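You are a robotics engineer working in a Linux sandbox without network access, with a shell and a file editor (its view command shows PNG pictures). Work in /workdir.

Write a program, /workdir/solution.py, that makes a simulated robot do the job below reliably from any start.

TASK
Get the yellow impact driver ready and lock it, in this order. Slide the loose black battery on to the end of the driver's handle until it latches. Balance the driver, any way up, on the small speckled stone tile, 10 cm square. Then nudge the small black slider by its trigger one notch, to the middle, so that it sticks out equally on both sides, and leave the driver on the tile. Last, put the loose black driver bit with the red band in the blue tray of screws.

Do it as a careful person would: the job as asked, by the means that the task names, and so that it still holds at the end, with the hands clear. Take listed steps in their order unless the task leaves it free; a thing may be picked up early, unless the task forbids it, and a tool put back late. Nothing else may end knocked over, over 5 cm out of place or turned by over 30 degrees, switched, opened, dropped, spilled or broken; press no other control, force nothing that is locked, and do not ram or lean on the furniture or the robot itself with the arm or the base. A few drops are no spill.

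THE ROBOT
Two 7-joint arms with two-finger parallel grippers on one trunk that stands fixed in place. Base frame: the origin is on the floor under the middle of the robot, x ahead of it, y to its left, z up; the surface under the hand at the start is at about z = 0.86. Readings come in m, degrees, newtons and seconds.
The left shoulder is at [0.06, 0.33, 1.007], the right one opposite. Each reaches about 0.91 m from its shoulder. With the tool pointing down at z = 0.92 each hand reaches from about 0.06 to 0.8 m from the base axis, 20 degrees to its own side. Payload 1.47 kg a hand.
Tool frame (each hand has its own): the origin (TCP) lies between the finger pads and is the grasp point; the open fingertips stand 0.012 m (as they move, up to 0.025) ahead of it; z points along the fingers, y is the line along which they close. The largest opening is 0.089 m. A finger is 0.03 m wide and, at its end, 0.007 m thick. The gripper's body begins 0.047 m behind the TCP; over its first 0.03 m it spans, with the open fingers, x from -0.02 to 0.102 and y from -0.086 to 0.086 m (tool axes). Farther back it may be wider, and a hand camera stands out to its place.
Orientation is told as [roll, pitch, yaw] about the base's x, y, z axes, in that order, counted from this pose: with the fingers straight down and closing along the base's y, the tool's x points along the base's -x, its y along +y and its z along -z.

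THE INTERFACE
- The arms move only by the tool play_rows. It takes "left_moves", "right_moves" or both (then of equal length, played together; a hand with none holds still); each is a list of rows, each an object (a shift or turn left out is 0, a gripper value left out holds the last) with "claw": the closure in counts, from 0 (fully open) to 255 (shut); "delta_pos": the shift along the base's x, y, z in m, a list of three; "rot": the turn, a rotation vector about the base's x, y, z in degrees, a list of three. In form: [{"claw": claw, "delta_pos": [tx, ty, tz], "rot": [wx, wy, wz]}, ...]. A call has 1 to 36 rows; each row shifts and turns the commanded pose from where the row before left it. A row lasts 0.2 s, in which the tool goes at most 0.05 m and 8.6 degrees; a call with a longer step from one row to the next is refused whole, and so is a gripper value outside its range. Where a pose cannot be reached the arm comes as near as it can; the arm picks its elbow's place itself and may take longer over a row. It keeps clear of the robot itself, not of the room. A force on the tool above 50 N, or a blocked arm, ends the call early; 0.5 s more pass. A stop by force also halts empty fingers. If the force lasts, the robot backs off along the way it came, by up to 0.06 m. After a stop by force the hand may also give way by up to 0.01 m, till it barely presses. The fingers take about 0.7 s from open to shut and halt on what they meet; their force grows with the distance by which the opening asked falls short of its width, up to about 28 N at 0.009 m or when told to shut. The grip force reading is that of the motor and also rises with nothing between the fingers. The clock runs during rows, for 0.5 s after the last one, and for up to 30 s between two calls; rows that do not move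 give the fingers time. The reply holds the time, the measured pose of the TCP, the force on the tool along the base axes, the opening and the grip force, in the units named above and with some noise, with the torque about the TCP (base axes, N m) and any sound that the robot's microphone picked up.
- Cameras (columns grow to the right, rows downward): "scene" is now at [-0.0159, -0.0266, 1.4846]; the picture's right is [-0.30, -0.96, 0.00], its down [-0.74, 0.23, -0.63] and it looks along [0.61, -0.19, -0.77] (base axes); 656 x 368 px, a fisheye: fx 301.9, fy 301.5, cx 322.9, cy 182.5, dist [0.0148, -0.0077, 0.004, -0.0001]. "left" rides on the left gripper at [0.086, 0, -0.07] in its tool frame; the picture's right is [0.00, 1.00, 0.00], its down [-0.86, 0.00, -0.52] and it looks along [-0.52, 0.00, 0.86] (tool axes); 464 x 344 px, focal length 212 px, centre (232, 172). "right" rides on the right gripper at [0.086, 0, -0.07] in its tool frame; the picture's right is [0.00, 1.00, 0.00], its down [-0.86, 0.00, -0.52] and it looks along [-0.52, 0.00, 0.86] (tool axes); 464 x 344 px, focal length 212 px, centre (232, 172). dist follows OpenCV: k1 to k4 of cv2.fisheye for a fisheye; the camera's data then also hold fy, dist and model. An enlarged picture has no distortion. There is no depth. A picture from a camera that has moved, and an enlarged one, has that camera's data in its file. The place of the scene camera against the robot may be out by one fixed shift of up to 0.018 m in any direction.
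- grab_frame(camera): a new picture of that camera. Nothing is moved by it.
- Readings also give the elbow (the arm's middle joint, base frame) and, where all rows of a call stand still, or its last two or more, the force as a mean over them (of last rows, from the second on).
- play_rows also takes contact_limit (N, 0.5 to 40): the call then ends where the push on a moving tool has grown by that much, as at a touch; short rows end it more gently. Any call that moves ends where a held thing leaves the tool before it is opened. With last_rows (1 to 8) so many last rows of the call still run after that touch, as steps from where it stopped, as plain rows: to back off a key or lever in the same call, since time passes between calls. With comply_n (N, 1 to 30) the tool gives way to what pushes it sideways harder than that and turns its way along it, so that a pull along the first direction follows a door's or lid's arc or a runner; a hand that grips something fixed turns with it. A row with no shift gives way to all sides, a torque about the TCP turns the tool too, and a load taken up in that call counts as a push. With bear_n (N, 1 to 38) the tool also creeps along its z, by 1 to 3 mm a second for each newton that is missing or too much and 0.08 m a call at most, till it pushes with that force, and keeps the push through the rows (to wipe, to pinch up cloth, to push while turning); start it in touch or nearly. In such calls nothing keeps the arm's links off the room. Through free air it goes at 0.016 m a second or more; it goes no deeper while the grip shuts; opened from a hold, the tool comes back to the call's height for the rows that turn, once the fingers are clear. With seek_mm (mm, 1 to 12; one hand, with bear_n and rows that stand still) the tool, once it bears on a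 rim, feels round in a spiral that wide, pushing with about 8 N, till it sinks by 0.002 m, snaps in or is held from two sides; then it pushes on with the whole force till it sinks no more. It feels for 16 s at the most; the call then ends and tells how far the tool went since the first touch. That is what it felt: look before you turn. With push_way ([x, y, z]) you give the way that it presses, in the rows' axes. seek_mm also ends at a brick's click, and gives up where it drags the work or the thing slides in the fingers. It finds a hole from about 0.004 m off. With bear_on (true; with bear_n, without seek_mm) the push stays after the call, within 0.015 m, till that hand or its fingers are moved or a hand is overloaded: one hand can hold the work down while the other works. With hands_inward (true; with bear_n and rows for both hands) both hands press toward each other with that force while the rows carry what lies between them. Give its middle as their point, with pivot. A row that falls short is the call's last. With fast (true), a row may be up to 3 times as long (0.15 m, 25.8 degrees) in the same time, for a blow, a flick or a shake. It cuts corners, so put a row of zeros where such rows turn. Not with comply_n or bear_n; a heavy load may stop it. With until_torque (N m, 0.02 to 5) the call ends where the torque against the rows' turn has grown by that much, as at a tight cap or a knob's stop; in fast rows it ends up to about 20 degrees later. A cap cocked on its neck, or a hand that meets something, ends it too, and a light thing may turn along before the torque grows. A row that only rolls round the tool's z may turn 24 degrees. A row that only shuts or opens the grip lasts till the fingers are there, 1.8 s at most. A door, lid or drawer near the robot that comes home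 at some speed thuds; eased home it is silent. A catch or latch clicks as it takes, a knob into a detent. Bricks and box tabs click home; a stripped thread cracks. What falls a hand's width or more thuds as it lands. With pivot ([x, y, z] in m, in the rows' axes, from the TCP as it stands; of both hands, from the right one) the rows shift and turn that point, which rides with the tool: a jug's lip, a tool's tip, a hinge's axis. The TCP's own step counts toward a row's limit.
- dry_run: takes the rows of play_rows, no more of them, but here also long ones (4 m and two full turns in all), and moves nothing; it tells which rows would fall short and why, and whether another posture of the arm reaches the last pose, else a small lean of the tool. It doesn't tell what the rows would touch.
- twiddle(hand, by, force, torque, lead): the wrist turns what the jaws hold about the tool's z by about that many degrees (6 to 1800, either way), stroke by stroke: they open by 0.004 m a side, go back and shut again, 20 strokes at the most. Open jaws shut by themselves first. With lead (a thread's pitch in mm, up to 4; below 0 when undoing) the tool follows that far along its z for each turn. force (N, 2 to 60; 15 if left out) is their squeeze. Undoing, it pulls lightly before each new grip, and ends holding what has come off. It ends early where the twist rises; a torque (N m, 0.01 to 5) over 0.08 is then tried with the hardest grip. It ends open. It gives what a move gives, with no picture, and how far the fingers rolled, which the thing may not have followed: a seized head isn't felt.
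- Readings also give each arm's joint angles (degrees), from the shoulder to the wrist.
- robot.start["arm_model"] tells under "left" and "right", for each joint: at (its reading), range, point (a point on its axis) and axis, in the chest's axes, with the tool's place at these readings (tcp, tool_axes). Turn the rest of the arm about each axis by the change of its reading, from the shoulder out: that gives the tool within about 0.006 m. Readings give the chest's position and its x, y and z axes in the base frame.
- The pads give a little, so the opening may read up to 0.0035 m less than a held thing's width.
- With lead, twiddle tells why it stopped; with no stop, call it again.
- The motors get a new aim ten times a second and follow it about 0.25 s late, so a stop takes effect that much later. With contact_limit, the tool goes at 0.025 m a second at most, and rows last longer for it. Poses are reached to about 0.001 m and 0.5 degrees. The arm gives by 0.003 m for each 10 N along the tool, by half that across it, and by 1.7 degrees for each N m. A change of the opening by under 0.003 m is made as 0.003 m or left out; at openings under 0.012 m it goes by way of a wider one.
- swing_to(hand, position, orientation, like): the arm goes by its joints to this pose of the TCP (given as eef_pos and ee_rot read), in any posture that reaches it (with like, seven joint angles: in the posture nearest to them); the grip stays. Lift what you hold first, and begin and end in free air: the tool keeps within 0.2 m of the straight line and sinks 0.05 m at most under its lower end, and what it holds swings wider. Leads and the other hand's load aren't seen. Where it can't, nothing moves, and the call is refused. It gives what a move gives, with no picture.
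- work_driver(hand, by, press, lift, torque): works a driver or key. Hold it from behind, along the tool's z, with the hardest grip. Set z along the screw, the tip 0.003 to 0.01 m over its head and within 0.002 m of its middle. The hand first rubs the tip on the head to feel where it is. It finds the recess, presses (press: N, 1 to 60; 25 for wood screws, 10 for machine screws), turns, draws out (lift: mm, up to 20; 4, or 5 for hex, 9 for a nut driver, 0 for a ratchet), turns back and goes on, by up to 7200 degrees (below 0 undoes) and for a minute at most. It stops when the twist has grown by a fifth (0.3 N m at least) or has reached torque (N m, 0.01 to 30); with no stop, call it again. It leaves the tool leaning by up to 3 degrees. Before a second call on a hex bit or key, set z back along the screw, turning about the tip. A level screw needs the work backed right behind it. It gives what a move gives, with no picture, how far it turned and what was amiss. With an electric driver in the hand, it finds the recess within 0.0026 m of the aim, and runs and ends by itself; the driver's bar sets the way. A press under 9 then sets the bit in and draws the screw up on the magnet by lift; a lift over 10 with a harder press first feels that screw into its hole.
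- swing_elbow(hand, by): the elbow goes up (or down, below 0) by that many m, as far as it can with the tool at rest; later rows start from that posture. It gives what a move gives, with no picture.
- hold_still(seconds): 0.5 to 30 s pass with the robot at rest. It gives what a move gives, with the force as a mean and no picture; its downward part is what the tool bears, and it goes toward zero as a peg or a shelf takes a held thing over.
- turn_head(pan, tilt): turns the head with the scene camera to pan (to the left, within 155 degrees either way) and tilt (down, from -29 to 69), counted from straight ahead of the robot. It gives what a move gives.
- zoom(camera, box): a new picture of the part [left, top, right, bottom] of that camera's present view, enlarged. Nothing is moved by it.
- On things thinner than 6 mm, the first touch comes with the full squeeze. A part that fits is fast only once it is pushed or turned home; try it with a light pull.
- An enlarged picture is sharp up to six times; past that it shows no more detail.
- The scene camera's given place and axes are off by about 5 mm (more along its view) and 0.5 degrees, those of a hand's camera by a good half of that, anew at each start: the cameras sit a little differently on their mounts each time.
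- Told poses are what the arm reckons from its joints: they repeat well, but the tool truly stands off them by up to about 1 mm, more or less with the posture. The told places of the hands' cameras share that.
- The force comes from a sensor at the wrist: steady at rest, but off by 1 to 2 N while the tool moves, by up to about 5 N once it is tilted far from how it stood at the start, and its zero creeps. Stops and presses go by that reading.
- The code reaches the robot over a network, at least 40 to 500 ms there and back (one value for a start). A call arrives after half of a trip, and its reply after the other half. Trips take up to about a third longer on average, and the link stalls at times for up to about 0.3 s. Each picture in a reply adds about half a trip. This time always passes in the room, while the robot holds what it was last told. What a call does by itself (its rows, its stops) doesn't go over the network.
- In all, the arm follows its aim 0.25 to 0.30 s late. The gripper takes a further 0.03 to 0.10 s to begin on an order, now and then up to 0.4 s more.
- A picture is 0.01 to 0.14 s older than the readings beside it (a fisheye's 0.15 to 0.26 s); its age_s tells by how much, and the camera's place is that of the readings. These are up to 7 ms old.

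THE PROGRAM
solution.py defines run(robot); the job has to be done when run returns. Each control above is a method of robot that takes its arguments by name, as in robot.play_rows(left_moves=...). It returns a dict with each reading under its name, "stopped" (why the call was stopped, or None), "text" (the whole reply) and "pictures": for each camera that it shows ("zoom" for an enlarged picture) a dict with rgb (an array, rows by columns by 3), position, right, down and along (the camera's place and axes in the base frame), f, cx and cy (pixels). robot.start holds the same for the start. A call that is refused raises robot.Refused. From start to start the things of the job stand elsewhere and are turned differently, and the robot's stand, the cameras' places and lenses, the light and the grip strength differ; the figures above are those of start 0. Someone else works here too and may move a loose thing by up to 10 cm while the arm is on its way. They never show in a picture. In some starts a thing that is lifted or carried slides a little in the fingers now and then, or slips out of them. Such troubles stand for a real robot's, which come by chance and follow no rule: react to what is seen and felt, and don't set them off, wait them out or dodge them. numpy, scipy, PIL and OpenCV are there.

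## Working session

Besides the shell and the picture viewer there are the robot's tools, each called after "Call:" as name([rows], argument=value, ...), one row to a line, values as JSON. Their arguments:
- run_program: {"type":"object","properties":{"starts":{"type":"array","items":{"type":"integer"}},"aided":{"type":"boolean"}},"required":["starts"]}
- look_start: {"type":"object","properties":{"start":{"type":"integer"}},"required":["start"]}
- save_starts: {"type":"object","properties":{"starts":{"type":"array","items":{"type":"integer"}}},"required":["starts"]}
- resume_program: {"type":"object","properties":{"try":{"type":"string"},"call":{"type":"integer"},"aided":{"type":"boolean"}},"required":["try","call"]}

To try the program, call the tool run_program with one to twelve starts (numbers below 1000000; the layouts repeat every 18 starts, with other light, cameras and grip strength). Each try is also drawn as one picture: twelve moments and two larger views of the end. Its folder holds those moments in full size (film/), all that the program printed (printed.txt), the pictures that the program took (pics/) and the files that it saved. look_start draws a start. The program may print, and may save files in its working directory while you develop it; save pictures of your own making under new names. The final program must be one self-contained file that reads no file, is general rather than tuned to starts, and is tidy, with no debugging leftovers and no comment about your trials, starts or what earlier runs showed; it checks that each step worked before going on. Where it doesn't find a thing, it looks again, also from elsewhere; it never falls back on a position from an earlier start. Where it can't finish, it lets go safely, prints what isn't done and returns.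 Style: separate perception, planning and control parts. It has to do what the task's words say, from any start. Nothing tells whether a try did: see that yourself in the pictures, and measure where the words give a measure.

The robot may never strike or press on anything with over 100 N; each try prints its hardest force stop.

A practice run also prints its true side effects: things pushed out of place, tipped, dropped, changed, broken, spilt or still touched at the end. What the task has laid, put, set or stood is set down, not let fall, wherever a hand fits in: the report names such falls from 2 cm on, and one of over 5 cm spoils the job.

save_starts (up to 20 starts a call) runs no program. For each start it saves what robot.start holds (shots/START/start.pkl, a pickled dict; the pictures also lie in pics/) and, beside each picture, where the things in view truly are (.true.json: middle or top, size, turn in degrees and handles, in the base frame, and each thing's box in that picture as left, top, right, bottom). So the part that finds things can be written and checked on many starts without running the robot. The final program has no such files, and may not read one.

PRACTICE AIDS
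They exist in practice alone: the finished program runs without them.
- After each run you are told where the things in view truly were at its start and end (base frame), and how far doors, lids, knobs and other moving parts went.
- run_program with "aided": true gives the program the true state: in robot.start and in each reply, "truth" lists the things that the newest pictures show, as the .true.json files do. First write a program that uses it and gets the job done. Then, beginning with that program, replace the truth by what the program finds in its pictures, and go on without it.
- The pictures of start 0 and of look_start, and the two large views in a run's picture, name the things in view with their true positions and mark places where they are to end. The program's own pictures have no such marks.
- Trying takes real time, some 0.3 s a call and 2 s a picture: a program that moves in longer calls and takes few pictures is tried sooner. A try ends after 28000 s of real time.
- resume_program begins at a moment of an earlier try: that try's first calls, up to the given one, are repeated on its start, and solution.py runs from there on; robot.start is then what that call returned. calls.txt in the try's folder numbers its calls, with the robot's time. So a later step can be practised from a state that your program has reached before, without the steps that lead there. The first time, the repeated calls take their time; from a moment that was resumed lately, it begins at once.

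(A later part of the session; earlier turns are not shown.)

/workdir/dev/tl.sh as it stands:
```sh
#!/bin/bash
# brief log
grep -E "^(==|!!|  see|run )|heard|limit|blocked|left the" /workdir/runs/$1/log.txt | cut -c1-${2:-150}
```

```bash
cd /workdir; bash dev/tl.sh 026_start35 | head -120; ls runs/026_start35; wc -l src/*
```

```text
== let_go
== survey
  see#3 find driver None -> [0.4192,-0.1003,0.86]/178.0 [0.78]
  see#3 find battery None -> [0.3115,-0.0266,0.86]/-179.8 [0.75]
  see#3 find tile None -> [0.3589,0.0968,0.86]/-100.8 [0.7]
  see#3 find tray None -> [0.578,0.0466,0.86]/89.1 [0.51]
  see#3 find bit None -> [0.3179,0.2705,0.86]/-132.5 [-1.0]
== hold_handle
== approach right driver
  see#4 look right driver   -> [0.4208,-0.0978,0.86]/178.0 [0.69]
  see#5 look right driver   -> [0.4207,-0.1004,0.86]/178.0 [0.72]
== fetch_battery
== approach left battery
  see#6 look left battery   -> [0.3137,-0.0319,0.86]/-179.4 [0.83]
  see#7 look left battery   -> [0.3144,-0.0291,0.86]/-178.8 [0.72]
== take left battery 0.0740
== lift left 0.0250 4.0000
  see#8 look_at_foot -> [0.4209,-0.1014,0.86]/178.3 tilt[0.0,0.3] [0.72]
== slide_battery 0 17
 105.3 l f p[0.4204,-0.0999,1.0662] F[1.66,0.99,3.25] M[0.12,0.0,-0.15] w0.0740 ['heard: snap'] 
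  see#9 slider_side -> -1 [0.72]
== take left driver 0.0740
== balance_driver
== lift left 0.0420 14.0000
  see#10 look_in_hand left driver -> [0.4155,-0.1008,0.9104]/178.7 tilt[0.7,-0.2] [0.7]
  see#11 look left tile  -> [0.3579,0.0947,0.86]/-100.2 [0.88]
  see#12 look_in_hand left driver -> [0.36,0.0966,0.907]/-30.2 tilt[-1.1,0.1] [0.48]
== set_down left
  see#13 look left driver -> None [0.28]
!! the driver does not stand on the tile
run g balance_driver
== let_go
== survey
  see#16 find driver -> [0.3613,0.0937,0.88]/-30.9 [0.25]
  see#16 find tray -> [0.5766,0.0507,0.86]/89.6 [0.65]
  see#16 find bit -> [0.3168,0.2697,0.86]/47.6 [-1.0]
== balance_driver
== approach left driver
  see#17 look left driver   -> [0.3539,0.0999,0.88]/-29.4 [0.48]
  see#18 look left driver   -> [0.3583,0.0983,0.88]/-30.3 [0.35]
== take left driver 0.0740
== lift left 0.0220 14.0000
  see#19 look_in_hand left driver -> [0.3614,0.0957,0.9153]/-30.6 tilt[-1.1,-0.1] [0.48]
  see#20 look left tile  -> [0.3575,0.0947,0.86]/-101.2 [0.88]
  see#21 look_in_hand left driver -> [0.3607,0.0953,0.9009]/-30.1 tilt[0.1,0.5] [0.45]
== set_down left
  see#22 look left driver -> None [0.26]
!! the driver does not stand on the tile
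run g balance_driver
== let_go
== survey
  see#25 find driver -> [0.3601,0.0896,0.88]/-29.9 [0.29]
  see#25 find tray -> [0.5767,0.0504,0.86]/89.0 [0.64]
  see#25 find bit -> [0.3172,0.2703,0.86]/47.2 [-1.0]
== balance_driver
== approach left driver
  see#26 look left driver   -> [0.3534,0.0952,0.88]/-28.7 [0.47]
  see#27 look left driver   -> [0.357,0.0931,0.88]/-28.6 [0.34]
== take left driver 0.0740
== lift left 0.0220 14.0000
  see#28 look_in_hand left driver -> [0.3609,0.0921,0.9137]/-28.5 tilt[-0.7,0.3] [0.52]
  see#29 look left tile  -> [0.358,0.0946,0.86]/-101.3 [0.88]
  see#30 look_in_hand left driver -> [0.3608,0.0938,0.9009]/-30.0 [0.48]
== set_down left
  see#31 look left driver -> None [0.25]
!! the driver does not stand on the tile
run g balance_driver
== let_go
== survey
  see#34 find driver -> [0.3592,0.0895,0.88]/-31.2 [0.23]
  see#34 find tray -> [0.5773,0.0495,0.86]/87.0 [0.62]
  see#34 find bit -> [0.3175,0.2697,0.86]/48.0 [-1.0]
== balance_driver
== approach left driver
  see#35 look left driver   -> [0.352,0.0962,0.88]/-29.8 [0.45]
  see#36 look left driver   -> [0.3559,0.0935,0.88]/-29.9 [0.3]
== take left driver 0.0740
== lift left 0.0220 14.0000
  see#37 look_in_hand left driver -> [0.3578,0.0908,0.9148]/-29.7 tilt[-0.8,-0.5] [0.52]
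  see#38 look left tile  -> [0.358,0.0949,0.86]/-101.1 [0.82]
  see#39 look_in_hand left driver -> [0.3617,0.0924,0.9016]/-30.3 tilt[0.3,0.0] [0.49]
== set_down left
  see#40 look left driver -> None [0.28]
!! the driver does not stand on the tile
run g balance_driver
== let_go
== survey
  see#43 find driver -> [0.362,0.0946,0.88]/-30.1 [0.22]
  see#43 find tray -> [0.5773,0.0502,0.86]/87.0 [0.62]
  see#43 find bit -> [0.3169,0.2696,0.86]/48.4 [-1.0]
== balance_driver
== approach left driver
  see#44 look left driver   -> [0.3545,0.1011,0.88]/-30.5 [0.47]
  see#45 look left driver   -> [0.3582,0.0975,0.88]/-29.8 [0.36]
== take left driver 0.0740
== lift left 0.0220 14.0000
  see#46 look_in_hand left driver -> [0.3614,0.0973,0.9138]/-29.7 tilt[-1.1,0.2] [0.52]
  see#47 look left tile  -> [0.3581,0.0946,0.86]/-100.7 [0.89]
  see#48 look_in_hand left driver -> [0.3607,0.0925,0.9022]/-29.9 tilt[0.3,-0.1] [0.49]
== set_down left
  see#49 look left driver -> None [0.25]
!! the driver does not stand on the tile
run g balance_driver
== let_go
== survey
  see#52 find driver -> [0.3606,0.0904,0.88]/-30.8 [0.25]
  see#52 find tray -> [0.5763,0.051,0.86]/89.7 [0.66]
  see#52 find bit -> [0.3163,0.2689,0.86]/48.1 [-1.0]
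== balance_driver
== approach left driver
  see#53 look left driver   -> [0.3546,0.0965,0.88]/-30.4 [0.47]
  see#54 look left driver   -> [0.3575,0.0953,0.88]/-30.6 [0.33]
== take left driver 0.0740
== lift left 0.0220 14.0000
  see#55 look_in_hand left driver -> [0.3605,0.0944,0.914]/-30.9 tilt[-1.2,0.3] [0.49]
  see#56 look left tile  -> [0.3573,0.0946,0.86]/-101.4 [0.86]
  see#57 look_in_hand left driver -> [0.3607,0.0926,0.9017]/-29.9 tilt[0.1,-0.3] [0.49]
== set_down left
  see#58 look left driver -> None [0.27]
!! the driver does not stand on the tile
calls.txt
film
film.png
log.txt
p001_look_around_scene.pkl
p002_look_around_left.pkl
p003_look_around_right.pkl
p004_look_right.pkl
p005_look_right.pkl
p006_look_left.pkl
p007_look_left.pkl
p008_look_at_foot_left.pkl
p009_slider_view_left.pkl
p010_look_in_hand_left.pkl
p011_look_left.pkl
p012_look_in_hand_left.pkl
p013_look_left.pkl
p014_look_around_scene.pkl
p015_look_around_left.pkl
p016_look_around_right.pkl
p017_look_left.pkl
p018_look_left.pkl
p019_look_in_hand_left.pkl
p020_look_left.pkl
p021_look_in_hand_left.pkl
p022_look_left.pkl
p023_look_around_scene.pkl
p024_look_around_left.pkl
p025_look_around_right.pkl
p026_look_left.pkl
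p027_look_left.pkl
p028_look_in_hand_left.pkl
p029_look_left.pkl
p030_look_in_hand_left.pkl
p031_look_left.pkl
p032_look_around_scene.pkl
p033_look_around_left.pkl
p034_look_around_right.pkl
p035_look_left.pkl
p036_look_left.pkl
p037_look_in_hand_left.pkl
p038_look_left.pkl
p039_look_in_hand_left.pkl
p040_look_left.pkl
p041_look_around_scene.pkl
p042_look_around_left.pkl
p043_look_around_right.pkl
p044_look_left.pkl
p045_look_left.pkl
p046_look_in_hand_left.pkl
p047_look_left.pkl
p048_look_in_hand_left.pkl
p049_look_left.pkl
p050_look_around_scene.pkl
p051_look_around_left.pkl
p052_look_around_right.pkl
p053_look_left.pkl
p054_look_left.pkl
p055_look_in_hand_left.pkl
p056_look_left.pkl
p057_look_in_hand_left.pkl
p058_look_left.pkl
pics
printed.txt
solution.py
  219 src/a_geometry.py
  361 src/c_perception.py
   72 src/c_stub.py
  317 src/d_planning.py
  144 src/e_control.py
  439 src/f_job.py
   57 src/z_dev.py
 1609 total
```

```bash
cd /workdir; cat src/f_job.py
```

```text
# ======================================================================================================================
# The job
# ======================================================================================================================

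SEAT_DOUBT, SLIDE_STEP = 0.006, 0.002
SLIDER_TOLERANCE = 0.0008
MOST_SETBACKS = 10


class Job:
    def __init__(self, robot):
        readings = dict(robot.start)
        self.robot = robot
        self.left, self.right = Hand(robot, "left", readings), Hand(robot, "right", readings)
        self.hands = {"left": self.left, "right": self.right}
        self.arms = {side: hand.arm for side, hand in self.hands.items()}
        self.eyes = Eyes(robot, readings)
        self.at = {}
        self.carried_name = None
        self.slider_side = None
        self.latched = self.balanced = self.locked = self.stowed = False

    # ------------------------------------------------------------------------------------------------ what is where

    @property
    def driver_shape(self):
        return FITTED if self.latched else DRIVER

    def things(self, *without):
        shapes = (self.driver_shape, BATTERY, TILE, TRAY, BIT)
        return [(shape, self.at[shape.name]) for shape in shapes if shape.name in self.at and shape.name not in without]

    def other(self, hand):
        return self.right if hand is self.left else self.left

    def room(self, hand, *without):
        other = self.other(hand)
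        return Room(self.things("bit", *without), carried(hand_balls(other.opening), other.pose))

    def send(self, hand, goal):
        if np.linalg.norm(hand.pose.p - goal.p) > 0.01:
            hand.travel(goal, self.room(hand))
        if goal is HOME[hand.side]:
            hand.take_posture(HOME_POSTURE[hand.side])

    def find_things(self, found):
        """Adds what the views show. A tile that the driver stands on is mostly hidden, and keeps its place."""
        if self.latched and "driver" not in found:
            driver = self.eyes.find(FITTED, TILE_TOP_Z, self.at["driver"], near=self.at["tile"])
            if driver is not None:
                found.update(driver=driver, tile=self.at["tile"])
        for shape in (self.driver_shape, BATTERY, TILE, TRAY, BIT):
            if shape.name not in found and not (shape is BATTERY and self.latched):
                pose = self.eyes.find(shape, TABLE_Z, self.at.get(shape.name))
                if pose is not None:
                    found[shape.name] = pose

    def survey(self, *needed):
        """Takes both hands out of the way, the higher one first, and finds the things; at need from elsewhere."""
        found = {}
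        for pan, poses in LOOKOUTS:
            for hand in sorted(self.hands.values(), key=lambda hand: -hand.pose.p[2]):
                self.send(hand, poses[hand.side])
            self.eyes.look_around(pan, [(shape, found[shape.name]) for shape, _ in self.things() if shape.name in found])
            self.find_things(found)
            self.at.update(found)
            missing = [name for name in ("driver", "tile", "tray", *needed) if name not in found]
            if not missing:
                self.at = found
                self.balanced = self.balanced and found["driver"].p[2] > TABLE_Z + TILE_HEIGHT / 2
                self.stowed = lies_in_tray(found["bit"], found["tray"]) if "bit" in found else self.stowed
                return
        raise Setback(f"the {missing[0]} cannot be found")

    def approach(self, hand, shape, *stages, freedom=ON_TABLE):
        """Brings the hand to poses in the thing's frame, one after the other, and looks again at each."""
        hand.travel(self.at[shape.name] * stages[0], self.room(hand))
        others = [] if shape.name == "driver" else self.things(shape.name)
        for stage in stages:
            expected = self.at[shape.name]
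            hand.move(expected * stage)
            seen = self.eyes.look(hand.side, shape, expected, others, freedom)
            if seen is None or apart(seen, expected) > 0.03:
                raise Setback(f"the {shape.name} is not where it was")
            self.at[shape.name] = seen
        hand.move(seen * stages[-1])
        return seen

    def find_again(self, hand, shape, others):
        """Finds the thing under a hand that carries something, or wherever it has gone; tells how far that is."""
        expected = self.at[shape.name]
        seen = self.eyes.look(hand.side, shape, expected, others)
        if seen is None:
            self.eyes.look_around(others=others)
            seen = self.eyes.find(shape)
        if seen is None:
            raise Setback(f"the {shape.name} is not where it was")
        self.at[shape.name] = seen
        return apart(seen, expected)

    # ------------------------------------------------------------------------------------------ taking and setting down

    def take(self, hand, shape, grip, width):
        """Goes straight to the grip and shuts the hand on the thing."""
        goal = self.at[shape.name] * grip
        hand.move(goal, touch=5)
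        hand.tare()
        hand.grip(width)
        hand.load = placed(shape.parts, grip.inverse())
        hand.way_back = [goal.raised(CARRY_LIFT), goal]
        self.carried_name = shape.name

    def lift(self, hand, height, weight):
        hand.move(hand.pose.raised(height))
        if abs(hand.force()[2] + weight) > 0.3 * weight + 1:
            raise Setback(f"the {hand.side} hand does not bear the weight it should")

    def held_pose(self, hand, shape, grip):
        """The grip as it is now, for the thing may have slid in the fingers."""
        seen = self.eyes.look_in_hand(hand.side, shape, hand.pose * grip.inverse())
        if seen is not None:
            grip = seen.inverse() * hand.pose
            hand.load = placed(shape.parts, grip.inverse())
        return grip

    def set_down(self, hand, goal, opening=FULL_OPENING):
        """Lowers what the hand holds until it rests, and lets go."""
        if not hand.lower_to_touch(hand.pose.p[2] - goal.p[2] + 0.008):
            raise Setback("nothing lies under what is to be set down")
        hand.unload()
        hand.release(opening)

    def put_back(self, hand):
        first, *between, goal = hand.way_back
        if apart(hand.pose, goal) > 0.01:
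            hand.move(hand.pose.raised(0.012), touch=8)
            hand.travel(first, self.room(hand, self.carried_name))
            for pose in between:
                hand.move(pose, touch=6)
        self.set_down(hand, goal)

    def let_go(self):
        """Puts back what the hands carry, opens them and draws them back."""
        for hand in (self.left, self.right):
            if hand.load and hand.holds:
                self.put_back(hand)
            if hand.holds:
                hand.release()
            hand.load = []
            if Room(self.things()).clearance(carried(hand_balls(hand.opening), hand.pose)) < 0.025:
                hand.move(hand.pose.backed(0.06).raised(0.01))

    # ------------------------------------------------------------------------------------------------- the battery

    def move_driver(self):
        """Carries the driver by its foot to where both hands can work on it."""
        others = self.things("driver", "battery")
        site = fitting_site(self.arms, self.at["battery"], others, self.eyes.bare_table())
        if site is None:
            raise Setback("there is no room to fit the battery")
        side, grip = foot_grip(self.arms, self.at["driver"], site, Room(self.things("driver", "bit")))
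        hand = self.hands[side]
        hand.set_opening(FULL_OPENING)
        self.approach(hand, DRIVER, grip.raised(HOVER), grip.raised(0.035))
        self.take(hand, DRIVER, grip, FOOT_WIDTH)
        self.lift(hand, CARRY_LIFT, DRIVER_WEIGHT)
        hand.travel((site * grip).raised(CARRY_LIFT), self.room(hand, "driver"))
        self.set_down(hand, site * grip)
        self.at["driver"] = site
        hand.move(hand.pose.raised(0.05))

    def hold_handle(self):
        self.right.set_opening(FULL_OPENING)
        driver = self.approach(self.right, DRIVER, HANDLE_APPROACH, HANDLE_GRIP.backed(0.06), freedom=(ALONG, ACROSS))
        if fitting_leeway(self.arms, driver, self.at["battery"], self.things("driver", "battery", "bit")) < 0:
            raise Setback("the driver no longer stands where the battery can be fitted")
        self.right.move(driver * HANDLE_GRIP, touch=4)
        self.right.grip(HANDLE_DEPTH)

    def fetch_battery(self):
        self.left.set_opening(FULL_OPENING)
        battery = self.approach(self.left, BATTERY, BATTERY_GRIP.raised(HOVER), BATTERY_GRIP.raised(0.045))
        self.take(self.left, BATTERY, BATTERY_GRIP, BATTERY_WIDTH)
        self.lift(self.left, 0.025, BATTERY_WEIGHT)
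        away = (battery.p - self.at["driver"].p) * (1, 1, 0)
        aside = self.left.pose.moved(0.04 * away / np.linalg.norm(away)).raised(0.02)
        self.left.way_back = [aside, self.left.pose, battery * BATTERY_GRIP]
        self.left.move(aside)
        self.left.travel(self.at["driver"] * FOOT_VIEW, self.room(self.left, "battery"))

    def rest_battery(self, forward, sideways):
        """Lowers the battery on to the foot; gives how much higher than usual the hand then stands."""
        goal = self.at["driver"] * TOP_GRIP.moved((forward, sideways, 0))
        self.left.move(goal.at_height(self.left.pose.p[2]))
        if not self.left.lower_to_touch(self.left.pose.p[2] - goal.p[2] + 0.008):
            raise Setback("the battery did not come to rest on the foot")
        return self.left.pose.p[2] - goal.p[2]

    def renew_grip(self):
        """Lets the foot bear the battery and takes it again, level and deep in the fingers."""
        hand, load = self.left, self.left.load
        hand.move(hand.pose.raised(0.008))
        self.rest_battery(0.018, 0)
        hand.unload()
        hand.release(BATTERY_WIDTH + 0.007)
        hand.move(self.at["driver"] * TOP_GRIP.moved((0.018, 0, 0)))
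        hand.grip(BATTERY_WIDTH)
        hand.load = load
        hand.move(hand.pose.raised(0.008))

    def sight_foot(self):
        """Finds the driver's foot from above, after setting the driver straight if it leans in the right hand."""
        self.left.move(self.at["driver"] * FOOT_VIEW, touch=8)
        for _ in range(3):
            seen = self.eyes.look_at_foot(self.at["driver"])
            if seen is None:
                raise Setback("the driver's foot cannot be seen")
            self.at["driver"] = upright(*seen((0, 0, FOOT_TOP_Z))[:2], TABLE_Z, seen.yaw)
            if abs(seen.R[2, 1]) < np.sin(np.radians(2)):
                return
            self.at["driver"] = upright(*seen.p[:2], TABLE_Z, seen.yaw)
            self.right.move(self.at["driver"] * seen.inverse() * self.right.pose, touch=10)

    def slide_battery(self, sideways, press):
        """Rests the battery on the front of the foot, slides it to the rear and presses it home as it gets there."""
        hand, rear = self.left, -self.at["driver"].R[:, 0]
        if self.rest_battery(SLIDE_RUN_UP, sideways) > 0.003:
            self.renew_grip()
            self.rest_battery(SLIDE_RUN_UP, sideways)
        hand.heard_snap = False
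        hand.shift((SLIDE_RUN_UP - SEAT_DOUBT) * rear)
        for _ in np.arange(-SEAT_DOUBT, SEAT_DOUBT + 0.001, SLIDE_STEP):
            hand.bear(press - BATTERY_WEIGHT)
            hand.bear(-2)
            if hand.heard_snap:
                break
            hand.shift(SLIDE_STEP * rear)
            if hand.force() @ -rear > 6:
                break

    def battery_holds(self):
        """Tries the latch with a light pull upward."""
        hand, seat_z = self.left, self.left.pose.p[2]
        while hand.pose.p[2] < seat_z + 0.005:
            hand.shift(0.0012 * UP)
            if hand.force()[2] < -BATTERY_WEIGHT - 3:
                hand.unload()
                return True
        return False

    def fit_battery(self):
        if "battery" not in self.at:
            self.survey("battery")
        others = self.things("driver", "battery", "bit")
        if fitting_leeway(self.arms, self.at["driver"], self.at["battery"], others) < 0.004:
            self.move_driver()
            self.survey("battery")
            return
        self.hold_handle()
        self.fetch_battery()
        for sideways, press in ((0, 17), (0, 25), (0.003, 22), (-0.003, 22)):
            self.sight_foot()
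            try:
                self.slide_battery(sideways, press)
            except Setback:
                if not self.left.holds:
                    raise
            if self.battery_holds():
                break
            self.left.move(self.left.pose.raised(0.015), touch=8)
        else:
            raise Setback("the battery does not latch")
        self.latched = True
        del self.at["battery"]
        self.left.release()
        self.left.move(self.at["driver"] * WATCH_GRIP)
        self.slider_side = self.eyes.slider_side(self.at["driver"])
        self.take(self.left, FITTED, TOP_GRIP, BATTERY_WIDTH)
        self.right.release()
        self.right.move(self.at["driver"] * HANDLE_APPROACH)
        self.right.move(self.right.pose.backed(0.03).raised(0.08))
        print("The battery is latched.")

    # ---------------------------------------------------------------------------------------------------- the tile

    def balance_driver(self):
        hand = self.left
        if not hand.load:
            hand.set_opening(FULL_OPENING)
            self.approach(hand, FITTED, WATCH_GRIP.moved((0.03, 0, 0.055)), TOP_GRIP.raised(0.045))
            self.take(hand, FITTED, TOP_GRIP, BATTERY_WIDTH)
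        stand = stand_on_tile(self.arms, self.at["tile"], self.slider_side, self.at["tray"], self.at.get("bit"))
        self.lift(hand, TABLE_Z + CARRY_LIFT - self.at["driver"].p[2], DRIVER_WEIGHT + BATTERY_WEIGHT)
        grip = self.held_pose(hand, FITTED, TOP_GRIP)
        for _ in range(4):
            hand.travel(stand.at_height(TABLE_Z + CARRY_LIFT) * grip, self.room(hand, "driver"))
            if self.find_again(hand, TILE, [(FITTED, hand.pose * grip.inverse())]) < 0.008:
                break
            stand = stand_on_tile(self.arms, self.at["tile"], self.slider_side, self.at["tray"], self.at.get("bit"))
        grip = self.held_pose(hand, FITTED, grip)
        hand.move(stand.raised(0.014) * grip)
        self.set_down(hand, stand * grip)
        self.at["driver"] = stand
        hand.move(stand * WATCH_GRIP)
        hand.rest(2)
        seen = self.eyes.look("left", FITTED, stand)
        if seen is None or apart(seen, self.at["tile"]) > 0.025:
            raise Setback("the driver does not stand on the tile")
        self.at["driver"] = seen
        self.balanced = True
        print("The driver stands on the tile.")

    # -------------------------------------------------------------------------------------------------- the slider

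    def steady_driver(self):
        hand = self.left
        if np.linalg.norm(hand.pose.p - (self.at["driver"] * WATCH_GRIP).p) > 0.015:
            hand.set_opening(FULL_OPENING)
            self.approach(hand, FITTED, WATCH_GRIP.moved((0.03, 0, 0.055)), WATCH_GRIP.raised(0.045))
        hand.move(self.at["driver"] * WATCH_GRIP, touch=4)
        hand.grip(BATTERY_WIDTH)

    def nudge_slider(self, offset):
        """Pushes the end that sticks out more, in small steps, while the left camera watches the other end."""
        hand, driver, side = self.right, self.at["driver"], np.sign(offset)
        clear, deepest = driver * slider_touch(side, 0.07).raised(0.03), driver * slider_touch(side, 0.018)
        hand.set_opening(NUDGE_OPENING)
        hand.travel(clear, self.room(hand))
        hand.move(driver * slider_touch(side, 0.05))
        hand.move(driver * slider_touch(side, SLIDER_HALF_LENGTH + abs(offset) + 0.004), touch=4)
        hand.tare()
        inward, rolled = -side * driver.R[:, 1], 0
        while (deepest.p - hand.pose.p) @ inward > 0:
            left_to_go = side * (self.eyes.slider_offset(driver, sides=(-side,)) or 0)
            if left_to_go < 0.00015 or hand.force() @ -inward > 25:
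                break
            # The arm moves in jerks of about a millimetre; rolling the wrist swings the fingertip in more finely.
            if left_to_go < min(0.0014, abs(offset) - 0.0003) and rolled < 20:
                angle = np.clip(4000 * left_to_go, 1.5, 4)
                hand.roll(angle)
                rolled += angle
            else:
                hand.shift((0.001 if left_to_go > 0.0025 else 0.0005) * inward)
        hand.move(hand.pose.moved(-0.025 * inward))
        hand.move(clear)

    def centre_slider(self):
        self.send(self.right, HOME["right"])
        self.steady_driver()
        for _ in range(4):
            offset = self.eyes.slider_offset(self.at["driver"])
            if offset is None:
                raise Setback("the slider cannot be seen")
            if abs(offset) < SLIDER_TOLERANCE:
                break
            if np.sign(offset) != self.slider_side:
                self.slider_side, self.balanced = np.sign(offset), False
                raise Setback("the slider sticks out on the far side")
            self.nudge_slider(offset)
        else:
            raise Setback("the slider does not come to the middle")
        self.left.release()
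        self.left.move(self.left.pose.backed(0.055))
        self.locked = True
        print(f"The slider is {1000 * abs(offset):.1f} mm from the middle.")
        self.survey()

    # ----------------------------------------------------------------------------------------------------- the bit

    def stow_bit(self):
        if "bit" not in self.at:
            self.survey("bit")
            return
        places = bit_places(self.eyes.free_floor(self.at["tray"]))
        plan = bit_plan(self.arms, self.at["bit"], self.at["tray"], places, Room(self.things("bit")))
        if plan is None:
            raise Setback("no hand can get at the bit")
        _, side, grip, place = plan
        hand = self.hands[side]
        idle = self.other(hand)
        self.send(idle, ASIDE[idle.side])
        hand.set_opening(BIT_OPENING)
        bit = self.approach(hand, BIT, grip.raised(HOVER), grip.raised(0.03))
        hand.move((bit * grip).raised(0.01))
        hand.tare()
        if not hand.lower_to_touch(0.018):
            raise Setback("the fingers did not find the table")
        hand.shift(-0.0005 * UP)
        hand.grip(BIT_THICKNESS, slack=0.004)
        hand.load = placed(BIT.parts, grip.inverse())
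        hand.way_back, self.carried_name = [hand.pose.raised(0.05), hand.pose], BIT.name
        hand.move(hand.pose.raised(0.06))
        for _ in range(3):
            hand.travel((place * grip).raised(HOVER), self.room(hand))
            moved = self.find_again(hand, TRAY, self.things("bit", "tray"))
            served = bit_place(hand.arm, grip, self.at["tray"], places, Room(self.things("bit")))
            if served is None:
                raise Setback("the hand cannot get into the tray")
            if moved < 0.015 and np.allclose(served[1].R, place.R, atol=0.2):
                break
            place = served[1]
        place = served[1]
        hand.move((place * grip).raised(0.05))
        hand.move((place * grip).raised(0.02), touch=4)
        self.set_down(hand, place * grip, opening=0.016)
        hand.move(hand.pose.raised(HOVER))
        hand.set_opening(2 * BIT_OPENING)
        seen = self.eyes.look(hand.side, BIT, place)
        self.at["bit"], self.stowed = seen or place, seen is not None and lies_in_tray(seen, self.at["tray"])
        self.survey()
        if self.stowed:
            print("The bit lies in the tray.")

    # ------------------------------------------------------------------------------------------------ the whole job

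    def open_steps(self):
        steps = ((self.latched, self.fit_battery, "fitting the battery"),
                 (self.balanced, self.balance_driver, "balancing the driver on the tile"),
                 (self.locked, self.centre_slider, "centring the slider"),
                 (self.stowed, self.stow_bit, "putting the bit in the tray"))
        return [(step, name) for done, step, name in steps if not done]

    def run(self):
        for _ in range(MOST_SETBACKS):
            try:
                self.let_go()
                self.survey()
                for _ in range(8):
                    if not self.open_steps():
                        return
                    self.open_steps()[0][0]()
            except (Setback, self.robot.Refused) as trouble:
                print(f"Setback: {trouble}.")
                self.trouble(trouble)
        print("Not done:", "; ".join(name for _, name in self.open_steps()))


def run(robot):
    Job(robot).run()
```

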